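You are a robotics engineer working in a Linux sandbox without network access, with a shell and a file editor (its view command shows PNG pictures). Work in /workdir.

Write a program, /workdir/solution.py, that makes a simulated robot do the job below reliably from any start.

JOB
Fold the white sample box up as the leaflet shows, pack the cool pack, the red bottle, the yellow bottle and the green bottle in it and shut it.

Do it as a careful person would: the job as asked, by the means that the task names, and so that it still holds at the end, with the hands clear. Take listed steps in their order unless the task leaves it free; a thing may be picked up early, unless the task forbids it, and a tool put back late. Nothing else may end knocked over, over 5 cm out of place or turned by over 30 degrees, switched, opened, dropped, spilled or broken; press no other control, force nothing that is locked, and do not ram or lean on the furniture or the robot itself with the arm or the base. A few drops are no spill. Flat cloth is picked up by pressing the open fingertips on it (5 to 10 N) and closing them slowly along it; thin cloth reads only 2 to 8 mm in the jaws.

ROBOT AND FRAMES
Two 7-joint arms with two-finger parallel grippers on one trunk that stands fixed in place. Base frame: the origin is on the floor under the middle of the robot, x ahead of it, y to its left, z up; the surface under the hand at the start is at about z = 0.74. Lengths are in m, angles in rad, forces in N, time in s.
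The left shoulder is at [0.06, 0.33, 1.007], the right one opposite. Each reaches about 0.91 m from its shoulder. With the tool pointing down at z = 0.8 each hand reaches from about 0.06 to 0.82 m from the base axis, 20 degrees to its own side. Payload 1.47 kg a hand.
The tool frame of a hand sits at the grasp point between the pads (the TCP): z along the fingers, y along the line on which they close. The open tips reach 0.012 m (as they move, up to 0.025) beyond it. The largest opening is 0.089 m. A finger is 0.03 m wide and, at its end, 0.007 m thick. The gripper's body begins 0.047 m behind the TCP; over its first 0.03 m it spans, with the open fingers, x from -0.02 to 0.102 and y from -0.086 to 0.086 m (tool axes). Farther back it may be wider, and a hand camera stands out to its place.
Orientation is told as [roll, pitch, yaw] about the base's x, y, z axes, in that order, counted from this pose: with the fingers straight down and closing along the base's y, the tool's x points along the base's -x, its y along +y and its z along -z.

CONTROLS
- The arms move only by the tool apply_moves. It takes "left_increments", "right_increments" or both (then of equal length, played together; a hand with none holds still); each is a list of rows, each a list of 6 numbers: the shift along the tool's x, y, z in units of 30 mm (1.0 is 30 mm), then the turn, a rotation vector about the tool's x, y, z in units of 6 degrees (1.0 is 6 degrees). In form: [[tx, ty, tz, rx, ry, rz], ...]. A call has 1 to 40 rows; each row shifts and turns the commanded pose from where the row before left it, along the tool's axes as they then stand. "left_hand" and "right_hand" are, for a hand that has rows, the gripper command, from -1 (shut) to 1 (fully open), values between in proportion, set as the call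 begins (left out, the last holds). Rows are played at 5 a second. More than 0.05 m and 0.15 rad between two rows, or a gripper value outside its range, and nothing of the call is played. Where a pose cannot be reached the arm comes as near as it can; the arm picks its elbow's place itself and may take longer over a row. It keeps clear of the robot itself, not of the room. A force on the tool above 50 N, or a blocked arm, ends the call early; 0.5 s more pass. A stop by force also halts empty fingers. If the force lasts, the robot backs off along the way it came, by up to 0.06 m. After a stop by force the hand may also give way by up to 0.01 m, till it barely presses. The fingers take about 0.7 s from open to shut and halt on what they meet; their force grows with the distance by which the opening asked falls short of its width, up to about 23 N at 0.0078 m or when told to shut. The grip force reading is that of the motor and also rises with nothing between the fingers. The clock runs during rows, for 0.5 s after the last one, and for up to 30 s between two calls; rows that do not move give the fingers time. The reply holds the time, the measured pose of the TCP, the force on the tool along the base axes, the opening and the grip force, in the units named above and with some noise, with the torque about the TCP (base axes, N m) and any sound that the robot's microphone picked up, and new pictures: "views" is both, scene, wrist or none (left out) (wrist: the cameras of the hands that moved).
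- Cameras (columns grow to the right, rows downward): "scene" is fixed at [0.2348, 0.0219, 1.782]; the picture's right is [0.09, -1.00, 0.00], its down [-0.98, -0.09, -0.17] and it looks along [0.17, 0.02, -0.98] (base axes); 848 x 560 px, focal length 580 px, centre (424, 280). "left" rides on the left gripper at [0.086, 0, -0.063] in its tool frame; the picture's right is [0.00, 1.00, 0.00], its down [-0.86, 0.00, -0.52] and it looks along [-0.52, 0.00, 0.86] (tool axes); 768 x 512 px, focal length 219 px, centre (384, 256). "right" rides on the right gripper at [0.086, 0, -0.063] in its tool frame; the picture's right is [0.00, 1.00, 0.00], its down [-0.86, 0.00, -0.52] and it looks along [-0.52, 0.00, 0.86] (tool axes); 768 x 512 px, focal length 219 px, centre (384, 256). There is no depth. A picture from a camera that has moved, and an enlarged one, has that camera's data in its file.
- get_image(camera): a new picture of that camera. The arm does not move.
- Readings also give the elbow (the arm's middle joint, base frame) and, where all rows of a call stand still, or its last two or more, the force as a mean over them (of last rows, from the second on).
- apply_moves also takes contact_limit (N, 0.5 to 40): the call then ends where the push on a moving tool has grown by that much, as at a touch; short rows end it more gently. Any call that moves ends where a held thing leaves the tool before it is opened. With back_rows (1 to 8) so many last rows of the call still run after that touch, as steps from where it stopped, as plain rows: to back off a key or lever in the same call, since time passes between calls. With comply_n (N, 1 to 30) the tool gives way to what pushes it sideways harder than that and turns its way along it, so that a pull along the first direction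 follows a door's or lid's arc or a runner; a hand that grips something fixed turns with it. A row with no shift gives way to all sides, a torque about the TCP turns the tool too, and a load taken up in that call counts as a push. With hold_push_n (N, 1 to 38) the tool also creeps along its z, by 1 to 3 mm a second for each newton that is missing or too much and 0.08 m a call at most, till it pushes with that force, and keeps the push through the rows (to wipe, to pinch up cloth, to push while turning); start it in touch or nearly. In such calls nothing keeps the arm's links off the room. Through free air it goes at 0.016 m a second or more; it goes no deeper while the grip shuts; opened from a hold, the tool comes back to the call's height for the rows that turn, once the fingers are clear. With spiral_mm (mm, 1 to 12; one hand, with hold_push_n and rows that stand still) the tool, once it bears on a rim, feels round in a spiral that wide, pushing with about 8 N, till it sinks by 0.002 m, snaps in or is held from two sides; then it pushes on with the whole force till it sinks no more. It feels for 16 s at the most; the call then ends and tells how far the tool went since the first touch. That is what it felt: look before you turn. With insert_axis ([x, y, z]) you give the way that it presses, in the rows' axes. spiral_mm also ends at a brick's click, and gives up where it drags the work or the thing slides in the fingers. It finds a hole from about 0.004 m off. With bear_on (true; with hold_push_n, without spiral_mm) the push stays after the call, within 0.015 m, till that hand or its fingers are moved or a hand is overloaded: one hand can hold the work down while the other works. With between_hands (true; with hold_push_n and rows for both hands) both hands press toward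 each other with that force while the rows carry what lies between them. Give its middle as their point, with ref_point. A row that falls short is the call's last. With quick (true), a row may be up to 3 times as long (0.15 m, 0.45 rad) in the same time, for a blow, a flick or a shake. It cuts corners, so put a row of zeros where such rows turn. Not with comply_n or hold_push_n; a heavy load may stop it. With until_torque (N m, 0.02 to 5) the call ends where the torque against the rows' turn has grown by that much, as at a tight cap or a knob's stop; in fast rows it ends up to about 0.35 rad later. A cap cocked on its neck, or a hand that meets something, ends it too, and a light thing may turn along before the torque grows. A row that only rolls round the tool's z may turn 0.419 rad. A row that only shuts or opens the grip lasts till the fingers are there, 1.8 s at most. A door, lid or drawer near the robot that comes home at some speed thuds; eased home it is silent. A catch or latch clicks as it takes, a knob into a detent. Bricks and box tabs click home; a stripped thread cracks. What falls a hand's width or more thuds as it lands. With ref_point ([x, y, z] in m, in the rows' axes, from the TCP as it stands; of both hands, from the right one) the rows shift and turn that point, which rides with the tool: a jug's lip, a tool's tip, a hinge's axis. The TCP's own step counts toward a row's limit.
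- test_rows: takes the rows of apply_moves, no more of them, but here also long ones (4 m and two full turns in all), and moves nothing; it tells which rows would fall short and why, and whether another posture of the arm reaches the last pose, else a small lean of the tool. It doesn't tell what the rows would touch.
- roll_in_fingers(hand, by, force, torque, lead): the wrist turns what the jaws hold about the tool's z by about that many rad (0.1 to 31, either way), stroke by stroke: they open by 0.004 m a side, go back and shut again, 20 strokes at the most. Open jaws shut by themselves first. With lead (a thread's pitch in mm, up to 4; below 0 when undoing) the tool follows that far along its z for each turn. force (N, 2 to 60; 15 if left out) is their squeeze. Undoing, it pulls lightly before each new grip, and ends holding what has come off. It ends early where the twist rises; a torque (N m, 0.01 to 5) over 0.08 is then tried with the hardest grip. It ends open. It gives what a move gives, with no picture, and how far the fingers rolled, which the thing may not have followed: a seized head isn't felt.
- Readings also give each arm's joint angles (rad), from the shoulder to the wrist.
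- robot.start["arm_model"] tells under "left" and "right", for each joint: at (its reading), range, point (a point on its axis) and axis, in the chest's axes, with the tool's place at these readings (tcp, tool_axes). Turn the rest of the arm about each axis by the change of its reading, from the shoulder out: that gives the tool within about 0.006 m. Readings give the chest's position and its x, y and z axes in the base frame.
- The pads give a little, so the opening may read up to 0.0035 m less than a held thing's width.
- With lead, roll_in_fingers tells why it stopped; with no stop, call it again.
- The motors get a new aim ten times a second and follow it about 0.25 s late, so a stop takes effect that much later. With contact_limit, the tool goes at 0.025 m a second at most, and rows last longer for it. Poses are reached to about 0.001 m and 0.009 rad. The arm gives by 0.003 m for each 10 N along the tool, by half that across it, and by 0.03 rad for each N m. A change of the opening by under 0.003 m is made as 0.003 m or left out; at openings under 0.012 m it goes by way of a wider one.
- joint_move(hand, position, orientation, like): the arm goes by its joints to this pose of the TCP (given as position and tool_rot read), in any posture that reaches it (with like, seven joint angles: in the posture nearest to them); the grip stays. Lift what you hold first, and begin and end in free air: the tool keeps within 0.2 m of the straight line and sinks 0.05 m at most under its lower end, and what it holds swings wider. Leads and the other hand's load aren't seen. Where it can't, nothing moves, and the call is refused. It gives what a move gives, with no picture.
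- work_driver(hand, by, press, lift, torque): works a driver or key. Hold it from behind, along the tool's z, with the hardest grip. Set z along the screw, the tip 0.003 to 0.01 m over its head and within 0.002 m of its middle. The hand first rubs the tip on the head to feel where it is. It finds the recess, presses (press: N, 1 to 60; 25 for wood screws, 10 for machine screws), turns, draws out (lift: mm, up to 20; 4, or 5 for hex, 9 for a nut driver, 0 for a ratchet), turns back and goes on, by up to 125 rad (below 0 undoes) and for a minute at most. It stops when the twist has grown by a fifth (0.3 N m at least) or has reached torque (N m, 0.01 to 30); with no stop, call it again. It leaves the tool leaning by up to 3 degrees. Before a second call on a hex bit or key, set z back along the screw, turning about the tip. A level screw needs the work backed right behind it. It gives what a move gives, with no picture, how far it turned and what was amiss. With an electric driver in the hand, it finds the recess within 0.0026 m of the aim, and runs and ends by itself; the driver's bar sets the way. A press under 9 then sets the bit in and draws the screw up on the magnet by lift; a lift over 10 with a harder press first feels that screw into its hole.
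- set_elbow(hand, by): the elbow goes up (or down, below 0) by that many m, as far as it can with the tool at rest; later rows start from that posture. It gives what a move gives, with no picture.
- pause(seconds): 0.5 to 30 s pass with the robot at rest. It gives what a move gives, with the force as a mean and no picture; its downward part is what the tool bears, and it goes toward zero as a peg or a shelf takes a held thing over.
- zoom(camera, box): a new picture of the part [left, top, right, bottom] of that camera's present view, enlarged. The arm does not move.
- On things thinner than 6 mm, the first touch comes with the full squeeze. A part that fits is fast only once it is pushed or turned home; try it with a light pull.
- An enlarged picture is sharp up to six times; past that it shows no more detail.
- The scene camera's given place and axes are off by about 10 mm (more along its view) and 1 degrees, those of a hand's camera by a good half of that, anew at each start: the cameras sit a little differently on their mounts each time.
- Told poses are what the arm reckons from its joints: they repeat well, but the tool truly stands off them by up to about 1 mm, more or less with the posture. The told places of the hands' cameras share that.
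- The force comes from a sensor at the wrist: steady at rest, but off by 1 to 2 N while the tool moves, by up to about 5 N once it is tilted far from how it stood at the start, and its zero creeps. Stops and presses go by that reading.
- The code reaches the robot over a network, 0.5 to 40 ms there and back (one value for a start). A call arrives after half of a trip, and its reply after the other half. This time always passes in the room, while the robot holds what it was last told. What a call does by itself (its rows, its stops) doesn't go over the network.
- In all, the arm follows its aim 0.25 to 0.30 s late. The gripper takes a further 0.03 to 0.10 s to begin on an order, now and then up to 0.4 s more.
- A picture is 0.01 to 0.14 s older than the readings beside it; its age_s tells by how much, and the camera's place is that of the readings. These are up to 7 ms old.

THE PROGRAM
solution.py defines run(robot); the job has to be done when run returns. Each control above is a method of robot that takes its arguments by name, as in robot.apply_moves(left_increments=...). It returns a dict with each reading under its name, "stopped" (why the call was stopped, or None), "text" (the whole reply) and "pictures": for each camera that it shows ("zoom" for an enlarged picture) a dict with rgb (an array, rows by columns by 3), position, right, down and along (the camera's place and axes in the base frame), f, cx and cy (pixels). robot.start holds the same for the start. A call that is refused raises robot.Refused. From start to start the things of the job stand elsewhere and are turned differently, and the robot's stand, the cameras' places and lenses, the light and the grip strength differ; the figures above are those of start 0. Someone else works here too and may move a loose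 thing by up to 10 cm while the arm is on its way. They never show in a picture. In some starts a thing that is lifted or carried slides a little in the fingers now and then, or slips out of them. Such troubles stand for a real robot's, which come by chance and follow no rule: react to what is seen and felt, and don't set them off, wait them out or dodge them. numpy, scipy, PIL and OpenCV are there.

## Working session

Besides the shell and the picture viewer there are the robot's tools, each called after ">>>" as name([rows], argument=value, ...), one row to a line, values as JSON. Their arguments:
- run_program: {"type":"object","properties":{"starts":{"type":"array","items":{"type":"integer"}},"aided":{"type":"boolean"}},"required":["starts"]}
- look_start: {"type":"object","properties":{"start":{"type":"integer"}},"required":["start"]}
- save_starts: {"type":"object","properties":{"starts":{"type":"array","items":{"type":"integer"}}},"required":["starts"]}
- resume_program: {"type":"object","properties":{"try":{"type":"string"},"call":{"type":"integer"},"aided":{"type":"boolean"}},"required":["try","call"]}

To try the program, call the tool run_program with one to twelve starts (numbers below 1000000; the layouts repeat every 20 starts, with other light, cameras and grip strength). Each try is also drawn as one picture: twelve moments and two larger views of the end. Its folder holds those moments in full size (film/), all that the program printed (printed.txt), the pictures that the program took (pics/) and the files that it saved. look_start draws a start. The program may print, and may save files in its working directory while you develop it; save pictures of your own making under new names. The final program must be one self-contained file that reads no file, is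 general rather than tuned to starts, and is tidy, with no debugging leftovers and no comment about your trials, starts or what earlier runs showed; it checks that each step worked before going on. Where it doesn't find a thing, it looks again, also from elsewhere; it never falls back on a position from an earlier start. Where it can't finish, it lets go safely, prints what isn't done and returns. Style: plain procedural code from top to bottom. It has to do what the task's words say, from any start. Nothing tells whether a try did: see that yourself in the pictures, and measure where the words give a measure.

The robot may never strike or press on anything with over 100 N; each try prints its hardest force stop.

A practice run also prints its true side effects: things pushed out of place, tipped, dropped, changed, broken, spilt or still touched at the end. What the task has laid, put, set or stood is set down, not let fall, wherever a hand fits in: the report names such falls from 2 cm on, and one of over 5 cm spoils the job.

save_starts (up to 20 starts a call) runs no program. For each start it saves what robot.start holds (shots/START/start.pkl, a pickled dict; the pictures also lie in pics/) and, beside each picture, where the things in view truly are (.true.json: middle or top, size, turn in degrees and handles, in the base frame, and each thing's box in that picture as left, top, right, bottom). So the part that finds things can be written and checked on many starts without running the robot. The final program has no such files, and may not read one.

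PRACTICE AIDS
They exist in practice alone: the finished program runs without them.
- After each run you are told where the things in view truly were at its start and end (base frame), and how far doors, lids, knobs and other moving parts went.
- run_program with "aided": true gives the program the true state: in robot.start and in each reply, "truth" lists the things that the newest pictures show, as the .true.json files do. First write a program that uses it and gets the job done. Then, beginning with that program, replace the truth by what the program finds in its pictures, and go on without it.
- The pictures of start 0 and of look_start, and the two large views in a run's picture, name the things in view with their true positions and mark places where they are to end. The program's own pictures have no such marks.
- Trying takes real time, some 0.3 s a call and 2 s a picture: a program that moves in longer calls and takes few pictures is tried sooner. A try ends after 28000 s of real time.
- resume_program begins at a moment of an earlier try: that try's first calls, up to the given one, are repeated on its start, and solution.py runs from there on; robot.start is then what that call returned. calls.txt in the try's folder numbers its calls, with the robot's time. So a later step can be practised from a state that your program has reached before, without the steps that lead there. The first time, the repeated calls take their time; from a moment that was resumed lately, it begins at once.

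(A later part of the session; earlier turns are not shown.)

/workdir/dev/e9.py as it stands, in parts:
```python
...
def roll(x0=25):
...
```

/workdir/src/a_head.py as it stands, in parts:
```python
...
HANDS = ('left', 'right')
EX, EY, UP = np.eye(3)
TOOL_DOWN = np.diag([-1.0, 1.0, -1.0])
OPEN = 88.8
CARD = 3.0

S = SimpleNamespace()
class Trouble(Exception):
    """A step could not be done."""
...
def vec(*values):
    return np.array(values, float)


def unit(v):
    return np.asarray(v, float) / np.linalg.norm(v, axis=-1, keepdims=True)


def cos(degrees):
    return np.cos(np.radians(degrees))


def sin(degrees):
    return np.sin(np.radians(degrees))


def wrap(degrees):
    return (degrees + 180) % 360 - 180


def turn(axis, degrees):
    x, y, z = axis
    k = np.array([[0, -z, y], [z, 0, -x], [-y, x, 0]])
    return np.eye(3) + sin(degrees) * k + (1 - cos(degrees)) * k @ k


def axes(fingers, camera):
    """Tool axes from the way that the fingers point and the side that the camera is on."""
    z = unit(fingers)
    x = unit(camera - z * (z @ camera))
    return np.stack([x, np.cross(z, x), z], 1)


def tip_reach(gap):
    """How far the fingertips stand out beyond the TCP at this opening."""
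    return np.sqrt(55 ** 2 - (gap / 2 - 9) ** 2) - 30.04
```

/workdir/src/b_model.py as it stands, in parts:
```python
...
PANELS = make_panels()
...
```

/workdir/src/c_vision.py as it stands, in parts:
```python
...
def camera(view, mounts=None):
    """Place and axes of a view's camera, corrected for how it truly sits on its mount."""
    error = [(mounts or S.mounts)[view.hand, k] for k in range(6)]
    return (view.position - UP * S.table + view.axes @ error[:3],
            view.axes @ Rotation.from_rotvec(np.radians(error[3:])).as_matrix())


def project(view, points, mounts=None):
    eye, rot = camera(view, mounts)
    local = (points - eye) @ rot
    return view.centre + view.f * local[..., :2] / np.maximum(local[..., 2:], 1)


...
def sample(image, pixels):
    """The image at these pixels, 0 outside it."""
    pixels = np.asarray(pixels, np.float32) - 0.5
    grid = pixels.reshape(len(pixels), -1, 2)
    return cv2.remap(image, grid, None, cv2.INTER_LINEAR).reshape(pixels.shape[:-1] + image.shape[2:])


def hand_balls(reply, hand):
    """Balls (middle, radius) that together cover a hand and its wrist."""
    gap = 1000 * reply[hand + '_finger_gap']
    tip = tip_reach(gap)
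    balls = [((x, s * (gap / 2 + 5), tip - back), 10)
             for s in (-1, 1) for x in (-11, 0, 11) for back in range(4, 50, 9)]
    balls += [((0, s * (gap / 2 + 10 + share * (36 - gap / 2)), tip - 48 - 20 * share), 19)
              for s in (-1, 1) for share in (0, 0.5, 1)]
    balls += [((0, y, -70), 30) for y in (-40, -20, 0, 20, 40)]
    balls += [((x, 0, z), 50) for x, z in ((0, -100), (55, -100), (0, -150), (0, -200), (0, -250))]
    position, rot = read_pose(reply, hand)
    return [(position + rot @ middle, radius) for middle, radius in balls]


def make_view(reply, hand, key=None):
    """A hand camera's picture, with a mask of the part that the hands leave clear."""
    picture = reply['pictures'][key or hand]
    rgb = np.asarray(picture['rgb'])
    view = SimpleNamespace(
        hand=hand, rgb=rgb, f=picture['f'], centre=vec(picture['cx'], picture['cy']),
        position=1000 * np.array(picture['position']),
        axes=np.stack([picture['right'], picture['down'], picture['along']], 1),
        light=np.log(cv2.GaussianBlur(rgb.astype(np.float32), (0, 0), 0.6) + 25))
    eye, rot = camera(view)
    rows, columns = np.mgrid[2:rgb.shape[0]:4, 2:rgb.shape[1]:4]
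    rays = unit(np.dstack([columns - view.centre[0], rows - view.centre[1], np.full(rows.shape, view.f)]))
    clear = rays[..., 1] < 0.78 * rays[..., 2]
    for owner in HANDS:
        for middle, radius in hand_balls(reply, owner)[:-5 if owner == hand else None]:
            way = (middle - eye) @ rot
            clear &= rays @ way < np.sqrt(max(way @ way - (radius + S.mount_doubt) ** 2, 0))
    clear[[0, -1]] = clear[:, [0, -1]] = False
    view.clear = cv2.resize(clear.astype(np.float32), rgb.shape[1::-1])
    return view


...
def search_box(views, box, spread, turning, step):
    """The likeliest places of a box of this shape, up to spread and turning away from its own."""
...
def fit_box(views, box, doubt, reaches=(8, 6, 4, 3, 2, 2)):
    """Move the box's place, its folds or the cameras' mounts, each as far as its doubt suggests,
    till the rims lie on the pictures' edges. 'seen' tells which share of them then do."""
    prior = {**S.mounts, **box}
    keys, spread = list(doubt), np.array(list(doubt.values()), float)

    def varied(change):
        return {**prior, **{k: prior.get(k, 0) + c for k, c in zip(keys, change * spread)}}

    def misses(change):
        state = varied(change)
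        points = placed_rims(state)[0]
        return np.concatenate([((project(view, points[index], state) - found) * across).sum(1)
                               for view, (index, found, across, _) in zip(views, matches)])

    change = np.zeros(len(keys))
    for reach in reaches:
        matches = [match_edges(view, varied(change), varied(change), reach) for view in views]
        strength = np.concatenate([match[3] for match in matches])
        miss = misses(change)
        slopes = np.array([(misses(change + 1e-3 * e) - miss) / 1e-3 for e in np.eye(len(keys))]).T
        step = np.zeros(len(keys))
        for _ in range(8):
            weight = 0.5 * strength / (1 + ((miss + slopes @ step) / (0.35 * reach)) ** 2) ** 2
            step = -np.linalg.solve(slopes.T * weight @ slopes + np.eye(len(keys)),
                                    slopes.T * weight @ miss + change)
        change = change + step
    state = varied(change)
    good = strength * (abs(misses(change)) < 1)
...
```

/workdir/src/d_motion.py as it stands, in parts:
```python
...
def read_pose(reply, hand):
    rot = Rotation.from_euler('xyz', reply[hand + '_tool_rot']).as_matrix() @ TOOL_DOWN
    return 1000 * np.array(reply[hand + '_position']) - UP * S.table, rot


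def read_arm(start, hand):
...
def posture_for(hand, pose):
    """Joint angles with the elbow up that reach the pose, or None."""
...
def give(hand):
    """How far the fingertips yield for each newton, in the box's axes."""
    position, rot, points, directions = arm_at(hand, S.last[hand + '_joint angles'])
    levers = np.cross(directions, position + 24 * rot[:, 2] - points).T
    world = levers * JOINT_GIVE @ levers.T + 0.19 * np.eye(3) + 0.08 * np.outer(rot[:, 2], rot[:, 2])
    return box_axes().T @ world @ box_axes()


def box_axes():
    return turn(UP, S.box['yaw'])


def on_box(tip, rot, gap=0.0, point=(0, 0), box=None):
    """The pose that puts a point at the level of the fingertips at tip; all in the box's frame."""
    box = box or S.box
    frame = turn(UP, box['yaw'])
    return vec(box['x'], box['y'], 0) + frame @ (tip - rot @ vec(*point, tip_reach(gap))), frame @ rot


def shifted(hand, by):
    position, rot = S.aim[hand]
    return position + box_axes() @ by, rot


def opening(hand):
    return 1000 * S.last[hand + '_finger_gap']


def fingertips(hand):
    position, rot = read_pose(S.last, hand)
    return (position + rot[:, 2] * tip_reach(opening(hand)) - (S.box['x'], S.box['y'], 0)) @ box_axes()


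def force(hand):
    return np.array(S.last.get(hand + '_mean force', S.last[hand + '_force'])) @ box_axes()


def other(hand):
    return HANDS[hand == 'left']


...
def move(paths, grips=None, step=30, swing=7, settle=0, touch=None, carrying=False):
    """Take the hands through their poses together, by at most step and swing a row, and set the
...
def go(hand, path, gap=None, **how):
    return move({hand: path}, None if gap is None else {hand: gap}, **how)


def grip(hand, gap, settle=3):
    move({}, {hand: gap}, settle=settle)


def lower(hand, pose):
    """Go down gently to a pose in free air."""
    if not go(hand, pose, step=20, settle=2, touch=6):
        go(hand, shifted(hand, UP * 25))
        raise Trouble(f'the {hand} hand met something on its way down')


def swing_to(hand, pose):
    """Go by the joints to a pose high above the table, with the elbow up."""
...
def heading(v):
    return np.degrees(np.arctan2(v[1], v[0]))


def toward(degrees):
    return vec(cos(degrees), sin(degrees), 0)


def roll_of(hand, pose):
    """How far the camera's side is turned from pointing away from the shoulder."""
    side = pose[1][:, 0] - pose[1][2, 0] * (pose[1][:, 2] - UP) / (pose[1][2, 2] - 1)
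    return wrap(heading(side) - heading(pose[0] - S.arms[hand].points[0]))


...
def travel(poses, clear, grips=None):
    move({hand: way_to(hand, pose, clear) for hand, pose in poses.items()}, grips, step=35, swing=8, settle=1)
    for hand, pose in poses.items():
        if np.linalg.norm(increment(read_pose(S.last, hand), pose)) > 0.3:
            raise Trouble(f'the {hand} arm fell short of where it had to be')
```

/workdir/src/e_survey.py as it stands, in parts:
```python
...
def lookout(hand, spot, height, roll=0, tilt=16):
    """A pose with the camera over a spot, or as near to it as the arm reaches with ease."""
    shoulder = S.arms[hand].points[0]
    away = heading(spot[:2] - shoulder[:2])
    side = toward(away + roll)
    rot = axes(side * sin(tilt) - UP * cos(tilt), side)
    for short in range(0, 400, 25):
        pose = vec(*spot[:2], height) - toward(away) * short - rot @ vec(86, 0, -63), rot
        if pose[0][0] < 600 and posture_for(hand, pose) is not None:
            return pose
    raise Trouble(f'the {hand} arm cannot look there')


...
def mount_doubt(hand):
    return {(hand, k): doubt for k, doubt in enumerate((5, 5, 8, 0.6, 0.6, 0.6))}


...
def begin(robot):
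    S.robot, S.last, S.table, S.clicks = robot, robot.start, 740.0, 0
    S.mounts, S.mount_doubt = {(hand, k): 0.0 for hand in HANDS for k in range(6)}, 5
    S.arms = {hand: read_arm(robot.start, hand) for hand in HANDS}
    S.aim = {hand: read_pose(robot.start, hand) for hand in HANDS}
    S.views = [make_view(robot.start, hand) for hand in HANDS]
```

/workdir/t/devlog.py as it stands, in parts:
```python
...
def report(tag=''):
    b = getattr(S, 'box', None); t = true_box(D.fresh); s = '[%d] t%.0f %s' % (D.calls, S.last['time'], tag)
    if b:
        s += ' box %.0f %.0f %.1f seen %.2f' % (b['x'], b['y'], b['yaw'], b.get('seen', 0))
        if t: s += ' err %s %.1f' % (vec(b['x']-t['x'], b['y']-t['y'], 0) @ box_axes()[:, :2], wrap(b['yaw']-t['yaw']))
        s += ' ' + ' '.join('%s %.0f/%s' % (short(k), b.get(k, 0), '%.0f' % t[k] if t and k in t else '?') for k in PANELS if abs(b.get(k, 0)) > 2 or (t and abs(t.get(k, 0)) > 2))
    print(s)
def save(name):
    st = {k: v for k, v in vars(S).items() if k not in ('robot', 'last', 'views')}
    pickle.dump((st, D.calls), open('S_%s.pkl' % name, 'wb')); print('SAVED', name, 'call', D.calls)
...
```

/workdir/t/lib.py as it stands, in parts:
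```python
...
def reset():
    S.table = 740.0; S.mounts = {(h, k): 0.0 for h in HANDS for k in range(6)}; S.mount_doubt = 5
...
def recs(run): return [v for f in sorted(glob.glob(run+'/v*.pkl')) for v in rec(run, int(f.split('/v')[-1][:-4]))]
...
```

```bash
cd /workdir; python3 - <<'E'
s=open('src/c_vision.py').read()
s=s.replace("""    view = SimpleNamespace(
        hand=hand, rgb=rgb, f=picture['f'], centre=vec(picture['cx'], picture['cy']),
        position=1000 * np.array(picture['position']),
""","""    position, rot = read_pose(reply, hand)
    view = SimpleNamespace(
        hand=hand, rgb=rgb, f=picture['f'], centre=vec(picture['cx'], picture['cy']),
        position=position + rot @ CAMERA,
""")
s=s.replace("view.position - UP * S.table + view.axes","view.position + view.axes")
open('src/c_vision.py','w').write(s)
s=open('src/a_head.py').read()
s=s.replace("OPEN = 88.8\n","CAMERA = np.array([86.0, 0.0, -63.0])\nTABLE = 740.0\nOPEN = 88.8\n")
open('src/a_head.py','w').write(s)
for f in ('src/d_motion.py','src/e_survey.py'):
    s=open(f).read().replace("S.robot, S.last, S.table, S.clicks = robot, robot.start, 740.0, 0","S.robot, S.last, S.clicks = robot, robot.start, 0").replace("S.table","TABLE").replace("rot @ vec(86, 0, -63)","rot @ CAMERA").replace("(5, 5, 8, 0.6","(5, 5, 10, 0.6")
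    open(f,'w').write(s)
E
cat > src/f_plan.py <<'E'
# ---------------------------------------------------------------- where there is room

CELL = 5
MAP_X, MAP_Y = np.arange(100, 1000, CELL), np.arange(-450, 750, CELL)


def map_table(views):
    """The smooth, bare part of the table round the blank: its near edge, and for each cell the
    distance to whatever else stands there."""
    cells = np.dstack(np.meshgrid(MAP_X, MAP_Y, [4], indexing='ij')).reshape(len(MAP_X), 3, -1)
    cells = np.stack(np.meshgrid(MAP_X, MAP_Y, 4.0, indexing='ij'), -1)[:, :, 0]
    votes, sights = np.zeros((2,) + cells.shape[:2])
    for view in views:
        eye = camera(view)[0]
        light = cv2.GaussianBlur(view.light, (0, 0), 0.8)
        slope = np.sqrt(sum(cv2.Sobel(light, -1, *order) ** 2 for order in ((1, 0), (0, 1))).mean(2)) / 8
        ridge = slope - cv2.blur(np.minimum(slope, 0.03), (15, 15))
        pixels = project(view, cells)
        edge = sample(cv2.dilate((ridge > 0.008).astype(np.float32), np.ones((3, 3))), pixels) > 0.3
        weight = (sample(view.clear, pixels) > 0.99) * unit(eye - cells)[..., 2] ** 3
        votes += weight * ndimage.binary_dilation(edge)
        sights += weight
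    return votes / np.maximum(sights, 1e-6), sights


E
cat > t/t5.py <<'E'
exec(open('/workdir/t/lib.py').read())
ims = []
for run in ['runs/044_start7']+[f'runs/045_start{n}' for n in (4, 18, 12, 14)]:
    reset(); V = recs(run); ts = [v.true for v in V if v.true]; t = {k: np.mean([q[k] for q in ts]) for k in ('x', 'y', 'yaw')}
    V = [v for v in V if v.n <= 13]
    S.box = t; vote, sight = map_table(V)
    cells = np.stack(np.meshgrid(MAP_X, MAP_Y, 4.0, indexing='ij'), -1)[:, :, 0]
    acc = 0; ws = 0
    for v in V:
        px = project(v, cells); w = ((sample(v.clear, px) > 0.99)*unit(camera(v)[0]-cells)[..., 2]**3)[..., None]; acc = acc+w*sample(v.rgb, px); ws = ws+w
    ims.append(np.hstack([acc/(ws+1e-6), np.dstack([vote*255, vote*255, np.where(sight < 0.03, 255, vote*255)]), np.dstack([(vote > 0.45)*255]*3)]))
Image.fromarray(np.vstack(ims).astype(np.uint8)).resize((1440, 1800)).save('/tmp/m.png')
E
python3 t/t5.py
```

```text
(no output)
```

View /tmp/m.png

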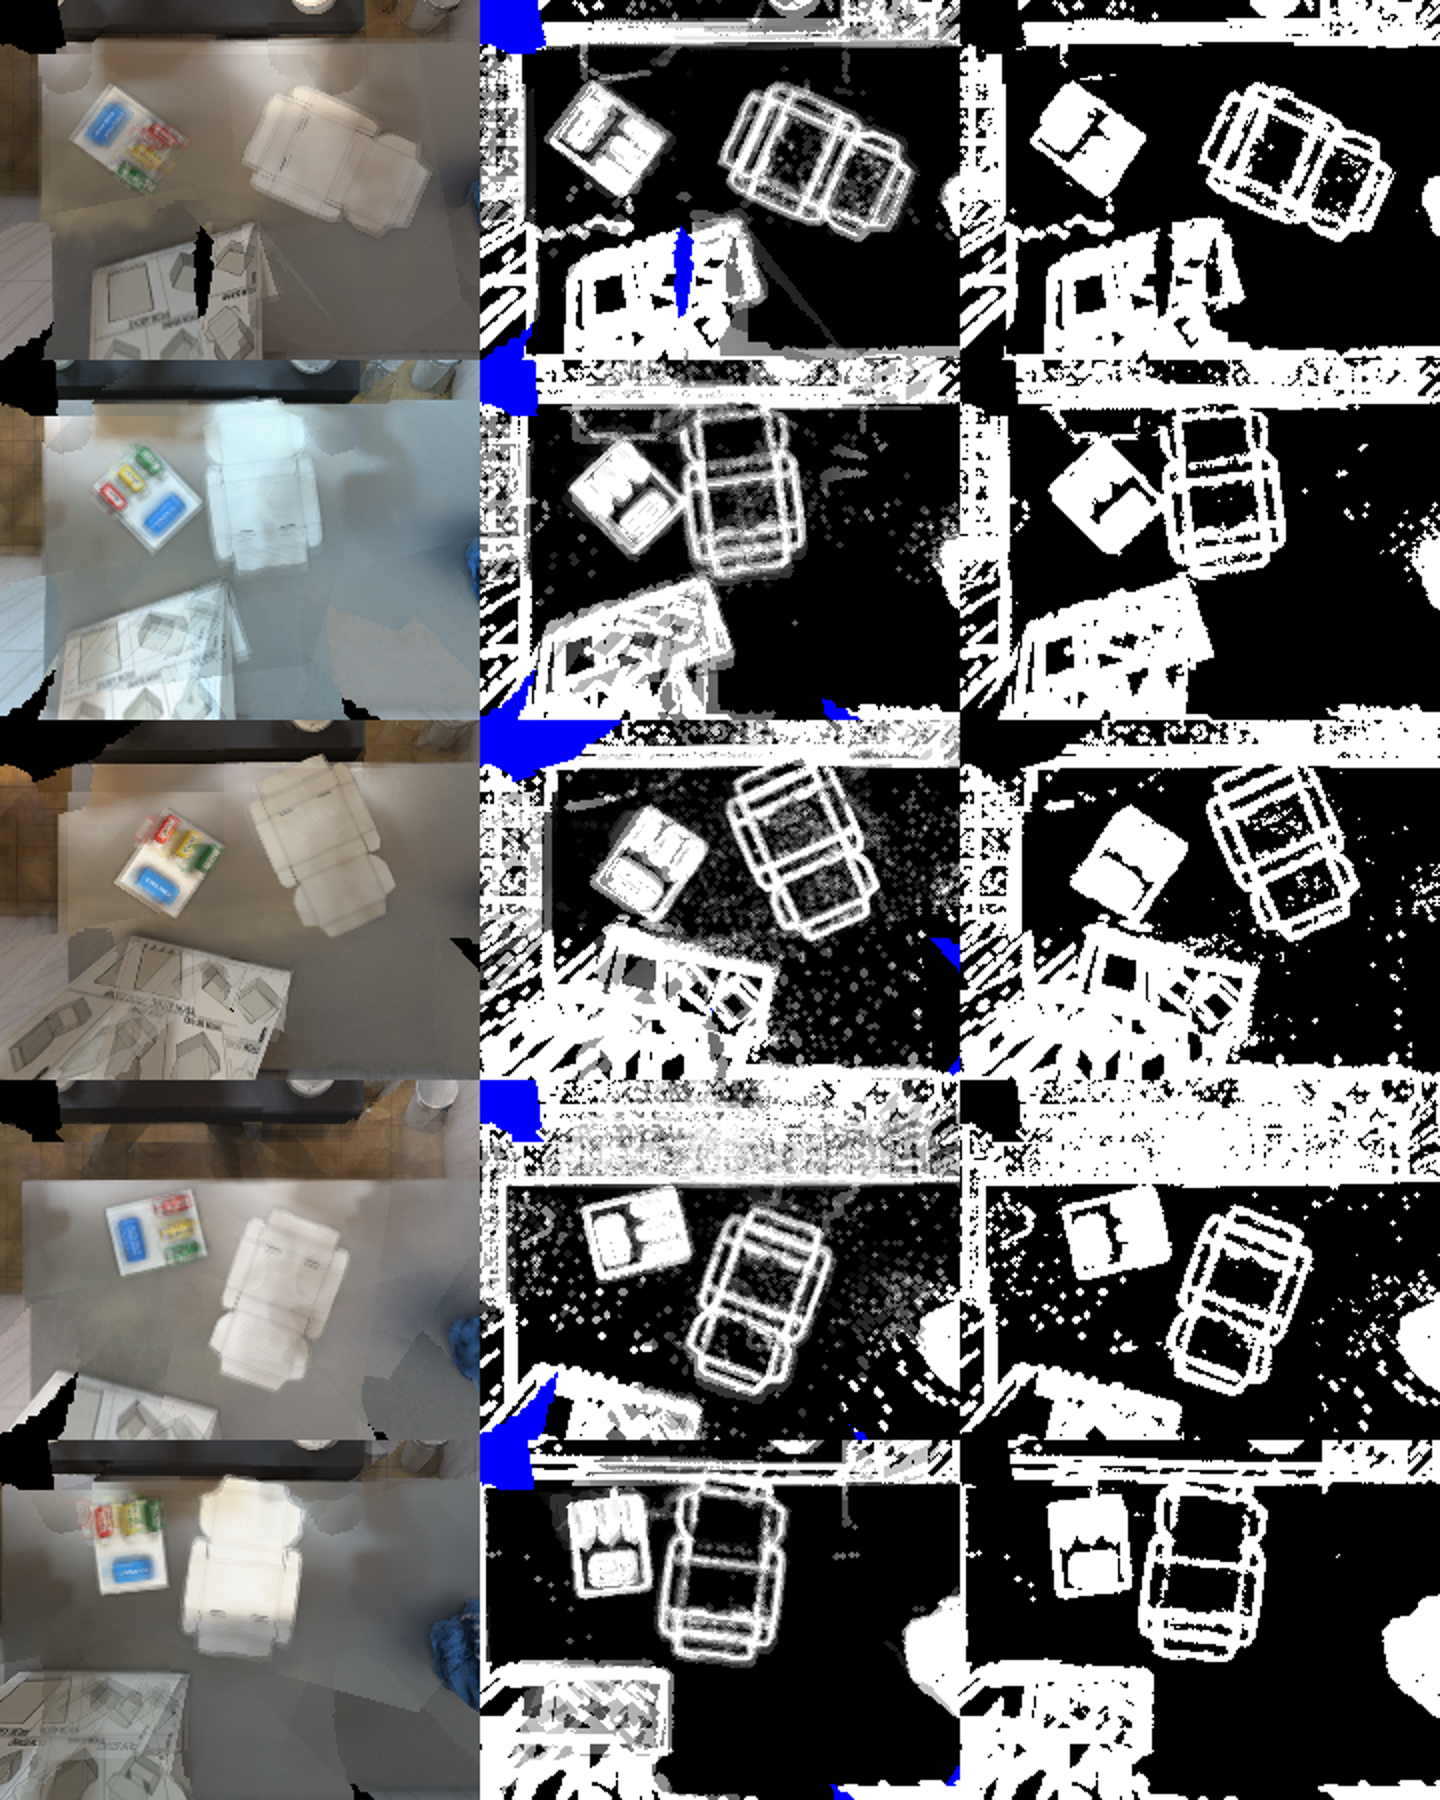

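```bash
cd /workdir; cat > src/e_survey.py <<'E'
# ---------------------------------------------------------------- keeping track of the box

MIDDLE = vec(0, 57, 0)
PLACE = dict(x=15, y=15, yaw=8)


def snap(hand):
    return make_view({**S.last, 'pictures': S.robot.get_image(camera=hand)['pictures']}, hand)


def lookout(hand, spot, height, roll=0, tilt=16):
    """A pose with the camera over a spot, or as near to it as the arm reaches with ease."""
    away = heading(spot[:2] - S.arms[hand].points[0, :2])
    side = toward(away + roll)
    rot = axes(side * sin(tilt) - UP * cos(tilt), side)
    for short in sorted(range(-150, 400, 30), key=abs):
        pose = vec(*spot[:2], height) - toward(away) * short - rot @ CAMERA, rot
        if pose[0][0] < 600 and posture_for(hand, pose) is not None:
            return pose
    raise Trouble(f'the {hand} arm cannot look there')


def parked(hand):
    return lookout(hand, vec(440, 540 if hand == 'left' else -220), 300)


def box_point(point, box=None):
    box = box or S.box
    return vec(box['x'], box['y'], 0) + point @ turn(UP, box['yaw']).T


def mount_doubt(*hands):
    return {(hand, k): doubt for hand in hands for k, doubt in enumerate((5, 5, 10, 0.6, 0.6, 0.6))}


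def without_mounts(state):
    return {key: value for key, value in state.items() if key not in S.mounts}


def apart(a, b):
    """How far the box's corners lie apart between two places."""
    corners = vec(96, 69, 0) * [(1, 1, 0), (1, -1, 0), (-1, 1, 0), (-1, -1, 0)]
    return np.linalg.norm(box_point(corners, a) - box_point(corners, b), axis=1).max()


def spot_blank(view):
    """The flat blank, wherever a view shows it, or None."""
    nadir = camera(view)[0]
    fits = [fit_box([view], box, {**PLACE, **mount_doubt(view.hand)})
            for box in search_box([view], dict(x=nadir[0] + 40, y=nadir[1], yaw=0), 276, 180, 12)]
    best = max(fits, key=lambda fit: fit['merit'])
    return without_mounts(best) if best['seen'] > 0.7 and best['merit'] > 80 else None


def find_blank(spot):
    """Look for the flat blank from above a spot, then from elsewhere; give the view that found it."""
    for spot in (spot, vec(480, 250), vec(420, 430), vec(600, 250), vec(440, 80)):
        travel({'left': lookout('left', spot, 320)}, 150, {'left': 0})
        view = snap('left')
        S.box = spot_blank(view)
        if S.box:
            return view
    raise Trouble('the blank is not to be seen')


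def watching(hand, height=170):
    """A pose from which this hand's camera sees the whole box while the other's does so too."""
    return on_box(vec(115 if hand == 'right' else -115, 30, height), axes(vec(0, 0.2, -1), EY))


def calibrate():
    """Look at the flat blank from several sides and work out how the cameras sit on the hands."""
    for _ in range(3):
        views = []
        for hand in HANDS:
            middle = box_point(MIDDLE)
            aside = 110 * toward(heading(middle - S.arms[hand].points[0]) + 90)
            for way in (1, -1):
                travel({other(hand): parked(other(hand)),
                        hand: lookout(hand, middle + way * aside, 280, way * 80)}, 150)
                views.append(snap(hand))
            views.append(snap(other(hand)))
        travel({hand: watching(hand) for hand in HANDS}, 150)
        views += [snap(hand) for hand in HANDS]
        S.box = spot_blank(views[-2]) or S.box
        fit = fit_box(views, S.box, {**PLACE, **mount_doubt(*HANDS)}, (14, 12, 10, 8, 6, 4, 3, 2, 2))
        S.box = without_mounts(fit)
        alone = [fit_box([views[k]], fit, PLACE) for k in (0, 1, 3, 4, 6, 7)]
        if all(one['seen'] > 0.55 and apart(one, fit) < 3 for one in alone):
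            S.mounts, S.mount_doubt = {key: fit[key] for key in S.mounts}, 2
            return
    raise Trouble('the cameras give no steady view of the blank')


def fit_folds(views, box, folds):
    """Fit the box's place and the folds, after trying each of these through its range of angles."""
    box = fit_box(views, box, dict(x=4, y=4, yaw=2))
    for name, (low, high) in folds.items():
        tried = [{**box, name: angle} for angle in np.arange(low, high + 1, 2.5)]
        box = max(tried, key=lambda state: merit_of(views, state))
    bent = {name: 3 for name in PANELS if name in folds or box.get(name, 0) > 5}
    return fit_box(views, box, dict(bent, x=3, y=3, yaw=1.5), (4, 3, 2, 2))


def trusted(fit):
    return fit['seen'] > 0.55 and fit['merit'] > 25


def track(hands, folds=None):
    """Update the box from these hands' cameras where they stand. False if it is not made out."""
    views, folds = [snap(hand) for hand in hands], folds or {}
    fit = fit_folds(views, S.box, folds)
    if not trusted(fit) or fit['seen'] < 0.75:
        fits = [fit_folds(views, fit_box(views, box, PLACE), folds)
                for box in search_box(views, S.box, 136, 45, 8)]
        fit = max([fit] + fits, key=lambda one: one['merit'])
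    if trusted(fit):
        S.box = without_mounts(fit)
    return trusted(fit)


def overview(folds=None, hands=HANDS):
    """Look at the box from above, and from higher up if that is not enough."""
    for height in (170, 230, 280):
        travel({hand: watching(hand, height) for hand in hands}, 90)
        if track(hands, folds):
            return
    raise Trouble('the box is not to be seen')


def stayed(hands):
    """Whether the box still is where it was last seen."""
    before = S.box
    return track(hands) and apart(before, S.box) < 4


E
python3 - <<'E'
s=open('/workdir/src/c_vision.py').read()
old=s[s.index("    state = varied(change)\n    good"):]
s=s.replace(old,'''    state = varied(change)
    good = strength * (abs(misses(change)) < 1)
    return {**state, 'seen': good.sum() / max(len(good), 1), 'merit': (good - 0.3).sum()}


def merit_of(views, box):
    return fit_box(views, box, {}, (2,))['merit']


''')
s=s.replace("slopes = np.array([(misses(change + 1e-3 * e) - miss) / 1e-3 for e in np.eye(len(keys))]).T","slopes = np.zeros((len(miss), len(keys)))\n        for k, nudge in enumerate(np.eye(len(keys)) / 1000):\n            slopes[:, k] = 1000 * (misses(change + nudge) - miss)")
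s=s.replace("""till the rims lie on the pictures' edges. 'seen' tells which share of them then do.""","""till the rims lie on the pictures' edges. 'seen' tells which share of them then do, 'merit' how
    many more than by chance.""")
open('/workdir/src/c_vision.py','w').write(s)
E
cat > src/f_plan.py <<'E'
# ---------------------------------------------------------------- making room to work

CELL = 5
MAP_X, MAP_Y = np.arange(100, 1000, CELL), np.arange(-450, 750, CELL)
OUTLINE = RIMS[0][::8] * (1, 1, 0)


def map_table(views):
    """Find the table's near edge, and for each cell of the table how far it is from other things."""
    cells = np.stack(np.meshgrid(MAP_X, MAP_Y, 4.0, indexing='ij'), -1)[:, :, 0]
    votes, sights = np.zeros((2,) + cells.shape[:2])
    for view in views:
        light = cv2.GaussianBlur(view.light, (0, 0), 0.9)
        slope = np.sqrt(sum(cv2.Sobel(light, -1, *order) ** 2 for order in ((1, 0), (0, 1))).mean(2)) / 8
        sharp = slope - cv2.blur(np.minimum(slope, 0.03), (15, 15)) > max(0.009, 2.5 * np.percentile(slope, 25))
        pixels = project(view, cells)
        edge = sample(cv2.dilate(sharp.astype(np.float32), np.ones((3, 3))), pixels) > 0.3
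        weight = (sample(view.clear, pixels) > 0.99) * unit(camera(view)[0] - cells)[..., 2] ** 3
        votes += weight * ndimage.binary_dilation(edge)
        sights += weight
    blank = np.zeros(sights.shape, np.uint8)
    for panel in PANELS.values():
        corners = box_point(np.c_[panel[3], np.zeros(len(panel[3]))])[:, :2] - (MAP_X[0], MAP_Y[0])
        cv2.fillConvexPoly(blank, np.round(corners[:, ::-1] / CELL).astype(np.int32), 1)
    blank = ndimage.distance_transform_edt(1 - blank) < 4.5
    things = (votes > 0.45 * sights) & ~blank
    ahead = (MAP_Y > -150) & (MAP_Y < 500)
    lines = things[:, ahead].sum(1) > 0.7 * (~blank[:, ahead]).sum(1)
    S.edge = MAP_X[lines & (MAP_X < 450)].max(initial=MAP_X[0]) - CELL
    things[MAP_X < S.edge + 20] = False
    labels, _ = ndimage.label(things)
    things &= np.bincount(labels.ravel())[labels] > 150
    things = ndimage.binary_fill_holes(ndimage.binary_closing(things, np.ones((7, 7))))
    S.room = CELL * (ndimage.distance_transform_edt(~things) - ndimage.distance_transform_edt(things) + 1)


def placed(places, points):
    """Where points of the box lie for each of many places (x, y, yaw)."""
    x, y, yaw = np.moveaxis(np.asarray(places), -1, 0)[..., None]
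    return (x + cos(yaw) * points[:, 0] - sin(yaw) * points[:, 1],
            y + sin(yaw) * points[:, 0] + cos(yaw) * points[:, 1])


def crowding(places, points):
    """How badly these points of the box come near other things or the robot."""
    x, y = placed(places, points)
    room = ndimage.map_coordinates(S.room, [(x - MAP_X[0]) / CELL, (y - MAP_Y[0]) / CELL], order=1, mode='nearest')
    return (np.maximum(0, 25 - np.minimum(room, x - 150).min(-1)) / 8) ** 2


def awkwardness(places, points, best):
    """How ill these places suit the work, given the place that suits the arms best."""
    x, y, yaw = np.moveaxis(places, -1, 0)
    stretch = np.hypot(x - S.arms['right'].points[0, 0], y - S.arms['right'].points[0, 1])
    return (crowding(places, points) + ((x - best[0]) / 50) ** 2 + ((y - best[1]) / 50) ** 2
            + (wrap(yaw - best[2]) / 7) ** 2 + (np.maximum(0, stretch - 680) / 20) ** 2
            + (np.maximum(0, S.edge + 110 - x) / 8) ** 2)


def best_place(points, best):
    places = best + np.mgrid[-100:101:10, -80:161:10, -16:17:2].reshape(3, -1).T
    return places[np.argmin(awkwardness(places, points, best))]


def place_of(box):
    return vec(box['x'], box['y'], box['yaw'])


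def box_at(place):
    return {**S.box, 'x': place[0], 'y': place[1], 'yaw': place[2]}


def plan_drag(goal):
    """Places that take the flat blank to the goal, clear of other things."""
    middles = np.moveaxis(np.mgrid[250:730:15, 40:520:15, -180:180:5], 0, -1).astype(float)
    places = np.stack([part[..., 0] for part in placed(middles, -MIDDLE[None])] + [middles[..., 2]], -1)
    overhang = np.maximum(0, S.edge + 170 - middles[..., 0]) / 20
    cost = (1 + 3 * crowding(places, OUTLINE) + overhang ** 2).ravel()
    nodes = np.arange(cost.size).reshape(places.shape[:3])
    links = []
    for step in np.mgrid[-1:2, -1:2, -1:2].reshape(3, -1).T[:13]:
        a, b = nodes[1:-1, 1:-1].ravel(), np.roll(nodes, step, (0, 1, 2))[1:-1, 1:-1].ravel()
        links.append((np.linalg.norm(step) * (cost[a] + cost[b]), a, b))
    length, a, b = (np.concatenate(part) for part in zip(*links))
    places = places.reshape(-1, 3)
    first, last = (np.argmin(np.hypot(*(places - end)[:, :2].T) + 3 * abs(wrap(places[:, 2] - end[2])))
                   for end in (place_of(S.box), goal))
    before = dijkstra(sparse.csr_matrix((length, (a, b)), (cost.size,) * 2), False, last, True)[1]
    route = [first]
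    while before[route[-1]] >= 0:
        route.append(before[route[-1]])
    path = np.vstack([place_of(S.box), places[route[1:-1]], goal])
    path[:, 2] = np.unwrap(path[:, 2], period=360)
    path[1:-1] = (path[:-2] + path[1:-1] + path[2:]) / 3
    return path


def drag(path):
    """Press the left hand's open fingers on a wing or a side and slide the blank along the path,
    as far as that hold allows."""
    def pressing(place, spot, by=np.zeros(3)):
        return on_box(spot + by, axes(-UP, -np.sign(spot[0]) * EX), OPEN, box=box_at(place))

    def lasts(spot):
        for count, place in enumerate(path):
            position, rot = pose = pressing(place, spot)
            if (not 250 < np.linalg.norm((position - S.arms['left'].points[0])[:2]) < 680
                    or abs(roll_of('left', pose)) > 150 or position[0] - 50 * abs(rot[0, 1]) < S.edge + 15):
                return count
        return len(path)

    wings, sides = ([vec(s * x, y, CARD + 0.4) for s in (-1, 1)] for x, y in ((111, 178), (118, 0)))
    spot = max(wings, key=lasts)
    if lasts(spot) < min(4, len(path)):
        spot = max(wings + sides, key=lasts)
    path = path[:lasts(spot)]
    if len(path) < 2:
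        raise Trouble('the blank is out of reach')
    travel({'left': pressing(path[0], spot, UP * 130)}, 150)
    seen = spot_blank(snap('left'))
    if seen and apart(seen, S.box) > 20:
        return
    go('left', pressing(path[0], spot, UP * 35), OPEN)
    lower('left', pressing(path[0], spot, UP * 6))
    rest = force('left')[2]
    go('left', pressing(path[0], spot, -give('left') @ UP * 18), step=3, settle=2)
    load = 18
    for k in range(1, len(path), 6):
        load += np.clip(0.6 * (18 - force('left')[2] + rest), -4, 4)
        by = -give('left') @ UP * load
        go('left', [pressing(place, spot, by) for place in path[k:k + 6]], step=14, swing=4.5, settle=2)
        S.box = box_at(path[k:k + 6][-1])
    go('left', shifted('left', UP * 60))


FOLDING_ROOM = np.vstack([OUTLINE, [(165, -30, 0), (165, 30, 0), (150, -110, 0), (20, -200, 0)]])
FOLDING_PLACE = vec(450, 240, -62)


def lay_out():
    """Slide the blank to where both hands can work on it."""
    swing_to('right', parked('right'))
    swing_to('left', lookout('left', S.aim['left'][0], 320))
    grip('right', 0, 0)
    first = spot_blank(S.views[0])
    views = [find_blank(box_point(MIDDLE, first) if first else S.aim['left'][0]), snap('right')]
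    for hand, spot in (('right', vec(560, -60)), ('right', None), ('left', vec(640, 330))):
        travel({hand: parked(hand) if spot is None else lookout(hand, spot, 340)}, 200)
        views += [] if spot is None else [snap(hand)]
    map_table(S.views + views)
    goal = best_place(FOLDING_ROOM, FOLDING_PLACE)
    least = awkwardness(goal, FOLDING_ROOM, FOLDING_PLACE)
    for count in range(8):
        if awkwardness(place_of(S.box)[None], FOLDING_ROOM, FOLDING_PLACE)[0] < least + 0.8 + 0.5 * count:
            return
        drag(plan_drag(goal))
        find_blank(box_point(MIDDLE))
    raise Trouble('the blank could not be slid into place')


E
sed -i 's/least = awkwardness(goal, FOLDING_ROOM, FOLDING_PLACE)/least = awkwardness(goal[None], FOLDING_ROOM, FOLDING_PLACE)[0]/' src/f_plan.py
cat > src/g_tray.py <<'E'
# ---------------------------------------------------------------- steps 2 to 5: the tray

UPRIGHT = axes(-UP, EY)
HOLDING = {'left': axes(vec(0.12, 0, -1), EY), 'right': axes(vec(-0.22, 0.3, -1), EY)}
SIGN = {'left': -1, 'right': 1}


def stands_out(rot, way):
    """How far the shut fingers stand out from their middle in this direction."""
    return 15 * abs(way @ rot[:, 0]) + 7 * abs(way @ rot[:, 1])


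def hover(poses, grips, clear=75):
    """Bring the hands to poses(), which follows the box, and make sure that the box is still there."""
    for _ in range(4):
        travel(poses(), clear, grips)
        if stayed(list(grips)):
            return
        overview(hands=list(grips))
    raise Trouble('the box does not stay in sight')


def hold_base(hand, spot, load, worker_tip):
    """Press the base down with one hand, the other waiting above worker_tip."""
    rot = HOLDING[hand]
    tip = vec(*spot, CARD + 0.4 + 0.9 * stands_out(rot, UP))
    for _ in range(3):
        hover(lambda: {hand: on_box(tip + UP * 60, rot), other(hand): on_box(worker_tip + UP * 65, UPRIGHT)},
              dict(left=0, right=0))
        lower(hand, on_box(tip + UP * 8, rot))
        rest = force(hand)
        go(hand, [on_box(tip, rot), on_box(tip - give(hand) @ UP * load, rot)], step=4, settle=2)
        for _ in range(3):
            miss = force(hand) - rest - UP * load
            if np.linalg.norm(miss) < 3.5:
                break
            go(hand, shifted(hand, give(hand) @ miss), settle=2)
        S.eased = on_box(tip + UP, rot)
        if stayed(HANDS):
            return
        free_base(hand)
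    raise Trouble('the box does not stay in place')


def free_base(hand):
    go(hand, S.eased, step=6)
    go(hand, shifted(hand, UP * 70))


def pry_side(hand):
    """Push a finger against the cut edge of a flat side and lift that edge by friction."""
    out, width, push = EX * SIGN[hand], 43, 12
    edge = out * (96.5 + width + 15) + UP * 0.4
    lower(hand, on_box(edge + out * 6 + UP * 5, UPRIGHT))
    rest, yields = force(hand), give(hand)
    go(hand, [on_box(edge + out * d - yields @ UP * 4, UPRIGHT) for d in (6, -3.5)], step=3, settle=2)
    for _ in range(6):
        miss = force(hand) - rest - out * push - UP * 2.5
        if fingertips(hand)[2] > 2:
            return
        if fingertips(hand)[2] < -0.4:
            miss[2] = max(miss[2], 0)
        if abs(miss @ out) < 1.8 and abs(miss[2]) < 2.5:
            break
        go(hand, shifted(hand, -out * 2.5 if miss @ out < 3 - push else yields @ miss), settle=2)
    start = aimed_tips(hand) + yields @ (force(hand) - rest)
    for angles in (np.arange(2.5, 13, 2.5), np.arange(15, 46, 2.5)):
        path = []
        for angle in angles:
            radial, rising = out * cos(angle) + UP * sin(angle), UP * cos(angle) - out * sin(angle)
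            lead = yields @ (rising * 4.5 * min(1, angle / 13) - radial * push)
            path.append(on_box(start + width * (radial - out) - 1.5 * (rising - UP) + lead, UPRIGHT))
        go(hand, path, step=10, settle=2)
        start = start + 0.7 * yields @ radial * np.clip((force(hand) - rest) @ radial - push, -4, 4)
    tips = fingertips(hand)
    go(hand, [on_box(tip, UPRIGHT) for tip in (tips + out * 8, edge + out * 5 + UP * tips[2])], step=10)


def fold_side(hand):
    """Fold a side up, and far enough over that it stays up."""
    name, out = hand + ' side', EX * SIGN[hand]
    crease = out * 96.5 + UP * 1.5

    def pushing(angle):
        if angle < 90:
            tip = out * (43 * cos(angle) + 1.5 * sin(angle)) + UP * min(36, 43 * sin(angle) - 9)
        else:
            tip = out * (36 * cos(angle) + 1.5 * sin(angle)) + UP * (36 * sin(angle) - 1.5 * cos(angle))
        return on_box(crease + tip + out * 15, UPRIGHT)

    for _ in range(4):
        hold_base(other(hand), (-55 if hand == 'right' else 30, 15), 30, out * 160)
        if S.box.get(name, 0) < 12:
            pry_side(hand)
        lower(hand, on_box(out * 160 + UP * 3, UPRIGHT))
        go(hand, [pushing(a) for a in (*range(15, 91, 5), *np.linspace(100, 168, 9))], step=12, settle=2)
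        go(hand, [pushing(a) for a in np.linspace(168, 90, 5)]
           + [on_box(crease + out * 36 + UP * z, UPRIGHT) for z in (39, 70)], step=15)
        free_base(other(hand))
        S.box[name] = 88
        overview({name: (0, 110)})
        if S.box[name] > 75:
            return
    raise Trouble(f'the {name} does not stay up')


def sweep_ear(hand, end, start):
    """With the box held, swing an ear in: end is -1 for the front, 1 for the back."""
    s = SIGN[hand]

    def pushing(angle, off=0):
        along, inward = cos(angle) * end * EY - sin(angle) * s * EX, -sin(angle) * end * EY - cos(angle) * s * EX
        tip = vec(96.5 * s, 65.8 * end, 7) + 34 * along - inward * (1.5 + off + stands_out(UPRIGHT, inward))
        return on_box(tip, UPRIGHT)

    position, rot = pushing(0, start)
    go(hand, (position + UP * 60, rot), 0)
    lower(hand, (position, rot))
    go(hand, [pushing(a) for a in range(0, 171, 10)], step=12, settle=2)
    go(hand, [pushing(a) for a in range(150, 69, -20)] + [(pushing(70)[0] + UP * 70, rot)])


def fold_front_ear(hand):
    name = hand + ' front ear'
    for _ in range(3):
        hold_base(other(hand), (-45 if hand == 'right' else 25, 25), 20, vec(146 * SIGN[hand], -100, 7))
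        sweep_ear(hand, -1, 33)
        free_base(other(hand))
        S.box[name] = 88
        overview({name: (0, 120), hand + ' side': (60, 110)})
        if S.box[name] > 70:
            return
    raise Trouble(f'the {name} does not stay in')


def side_pinch(pitch, z=7):
    """The left hand's hold on the left side, with the blank's front pitched up."""
    pivot, tilt = vec(0, 115, 0), turn(EX, -pitch)
    return on_box(pivot + tilt @ (vec(-96.5, 12, z) - pivot), tilt @ UPRIGHT, CARD)


def raise_front():
    """Tip the blank up by its left side, get a finger under the front wall and raise that."""
    def finger(y, z, lean):
        return on_box(vec(20, y, z), axes(vec(0, sin(lean), -cos(lean)), EX))

    def under(pitch, angle, lean, depth):
        pivot = vec(0, 115, 0)
        _, y, z = pivot + turn(EX, -pitch) @ (vec(0, -69 - 90.3 * cos(angle), 90.3 * sin(angle)) - pivot)
        half = 13 + 0.3 * max(0, depth - 33)
        return finger(y - half * cos(lean) + depth * sin(lean), z - half * sin(lean) - depth * cos(lean), lean)

    hover(lambda: dict(left=side_pinch(0, 70), right=on_box(vec(135, -30, 70), UPRIGHT)), dict(left=50, right=0))
    lower('left', (side_pinch(0, 8)[0] - box_axes() @ EX * 3.5, side_pinch(0)[1]))
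    go('left', side_pinch(0, 8), 0, step=1, settle=2)
    if not 0.5 < opening('left') < 6:
        raise Trouble('the left side is not in the fingers')
    lower('right', on_box(vec(135, -30, 32), UPRIGHT))
    go('right', on_box(vec(103, -30, 32), UPRIGHT), step=8, settle=2)
    go('right', [on_box(vec(115, -30, z), UPRIGHT) for z in (32, 80)] + [finger(-185, 70, 30)])
    lower('right', finger(-178, 8, 30))
    go('left', side_pinch(11), step=6, swing=3, settle=2)
    go('right', under(11, 0, 30, 43), step=8, settle=2)
    pitches = (9.5, 8, 6.5, 5, 3.5, 2, 0)
    move(dict(left=[side_pinch(p) for p in pitches],
              right=[under(p, 35 * (1 - p / 11), 30, 43) for p in pitches]), step=5, settle=2)
    go('left', shifted('left', -give('left') @ UP * 8), settle=2)
    go('right', [under(0, *stage) for stage in ((42, 25, 40), (50, 18, 34), (58, 10, 28), (66, 0, 20),
                                                (74, 0, 18), (82, 0, 18))] + [finger(-77.5, 75, 0)],
       step=8, swing=4.5, settle=2)


def roll_front():
    """Roll the raised wall over the ears and down inside, and pinch it home with the left hand."""
    across, yields = axes(-UP, EX), give('right')

    def finger(y, z, push, rot=across):
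        return on_box(vec(25, y, z) + yields @ vec(0, *push), rot)

    def over(angle, radius):
        return finger(-76 + radius * sin(angle) - 1.5 * cos(angle), 44.7 + radius * cos(angle) + 1.5 * sin(angle),
                      (4 * cos(angle), -5 * sin(angle)))

    def inside(angle, push, lean=0):
        return finger(-63.5 + 33 * cos(angle) + 1.5 * sin(angle) + 7 * cos(lean),
                      46 - 33 * sin(angle) - 7 * sin(lean), push, turn(EX, -lean) @ across)

    go('right', [over(*stage) for stage in ((10, 32), (20, 34), (30, 37), (40, 40), (50, 43), (60, 46))]
       + [finger(-28, 63, (1, -5))], step=8, settle=2)
    go('right', [finger(-27, 54, (-2, -6)), inside(0, (-3, -6)), inside(20, (-4, -12)), inside(40, (-4, -14)),
                 inside(55, (-5, -7), 5), inside(64, (-5, -4), 10)], step=4, swing=3, settle=2)
    leaning = turn(EY, 10) @ turn(EX, -12) @ across
    go('right', [finger(-38, 7, push, leaning) for push in ((-4, -3), (-1, -18))], step=3, swing=3, settle=2)
    grip('left', 30)
    rot = turn(EY, -12) @ axes(-UP, -EX)
    go('left', shifted('left', vec(-10, 0, 60)))
    go('left', on_box(vec(-66, -53, 70), rot, 55), 55, settle=2)
    lower('left', on_box(vec(-62, -53, 10), rot, 55))
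    for gap in (40, 28):
        go('left', on_box(vec(-62, gap / 2 - 72, 10), rot, gap), gap, step=4, settle=1)
    go('right', [finger(-36, 8, (0, 0), leaning), on_box(vec(45, -25, 80), leaning)], step=10)
    go('left', on_box(vec(-62, -65.6, 10), rot, 10), 0, step=3, settle=4)
    grip('left', 30)
    go('left', [shifted('left', UP * 90), shifted('left', vec(-40, 0, 110))])


def seat_front(x):
    """Press the front wall's top, so that its tabs snap into their slots."""
    rot = axes(-UP, EX)
    travel({'right': on_box(vec(x, -65.6, 75), rot)}, 75)
    lower('right', on_box(vec(x, -65.6, 52), rot))
    go('right', on_box(vec(x, -65.6, 46.2) - give('right') @ UP * 22, rot), step=3, settle=2)
    go('right', [on_box(vec(x, -65.6, z), rot) for z in (48, 60)], step=6)


def lock_front():
    raise_front()
    S.box.update({'front': 90, 'left side': 90, 'right side': 90})
    track(HANDS)
    report('raised')
    roll_front()
    seat_front(30)
    S.box.update({'top': 90, 'inner': 90, 'left front ear': 90, 'right front ear': 90})
    overview()


E
python3 - <<'E'
s=open('/workdir/src/d_motion.py').read()
s=s.replace('''def force(hand):''','''def aimed_tips(hand):
    position, rot = S.aim[hand]
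    return (position + rot[:, 2] * tip_reach(0) - (S.box['x'], S.box['y'], 0)) @ box_axes()


def force(hand):''')
open('/workdir/src/d_motion.py','w').write(s)
E
cat > src/y_main.py <<'E'
def begin(robot):
    S.robot, S.last, S.clicks = robot, robot.start, 0
    S.mounts, S.mount_doubt = {(hand, k): 0.0 for hand in HANDS for k in range(6)}, 5
    S.arms = {hand: read_arm(robot.start, hand) for hand in HANDS}
    S.aim = {hand: read_pose(robot.start, hand) for hand in HANDS}
    S.views = [make_view(robot.start, hand) for hand in HANDS]


E
cat > t/t5.py <<'E'
exec(open('/workdir/t/lib.py').read())
ims = []
for run, n in [('runs/044_start7', 7)]+[(f'runs/045_start{n}', n) for n in (4, 18, 12, 14)]:
    reset(); V = recs(run); ts = [v.true for v in V if v.true]; t = {k: np.mean([q[k] for q in ts]) for k in ('x', 'y', 'yaw')}
    V = [v for v in V if v.n in (0, 4, 5, 9, 21)]; S.arms = {h: read_arm(start(n), h) for h in HANDS}
    S.box = t; t0 = time.time(); map_table(V); goal = best_place(FOLDING_ROOM, FOLDING_PLACE); path = plan_drag(goal); B = best_place(OUTLINE[OUTLINE[:, 1] > -70], vec(430, 220, -92))
    print(n, S.edge, goal, awkwardness(goal[None], FOLDING_ROOM, FOLDING_PLACE), len(path), crowding(path, OUTLINE).max(), B, '%.1f' % (time.time()-t0))
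    im = np.dstack([np.clip(S.room*3+100*(S.room > 5), 0, 255)]*3).astype(np.uint8); im = cv2.resize(im, None, fx=2.5, fy=2.5)
    for p, c in [(p, (0, 120, 0)) for p in path[::3]]+[(path[0], (255, 0, 0)), (goal, (0, 0, 255)), (B, (255, 0, 255))]:
        for x, y in zip(*placed(p, OUTLINE)): cv2.circle(im, (int((y-MAP_Y[0])/2), int((x-MAP_X[0])/2)), 2 if c[1] == 0 else 1, c, -1)
    im[int((S.edge-100)/2)] = (255, 128, 0); ims.append(im)
Image.fromarray(np.vstack([np.hstack(ims[:3]), np.hstack(ims[3:]+ims[:1])])).save('/tmp/m.png')
E
python3 t/t5.py
```

```text
7 195 [420. 250. -62.] [0.43] 8 0.01218580054617116 [340. 220. -92.] 0.8
4 215 [440. 240. -62.] [0.1] 32 0.0 [410. 240. -92.] 0.6
18 410 [520. 250. -48.] [19.72] 16 4.613732604666551 [510. 260. -76.] 0.6
12 350 [460. 250. -64.] [1.67] 11 0.0 [460. 230. -90.] 0.5
14 195 [450. 230. -62.] [0.06] 31 0.0 [430. 220. -92.] 0.5
```

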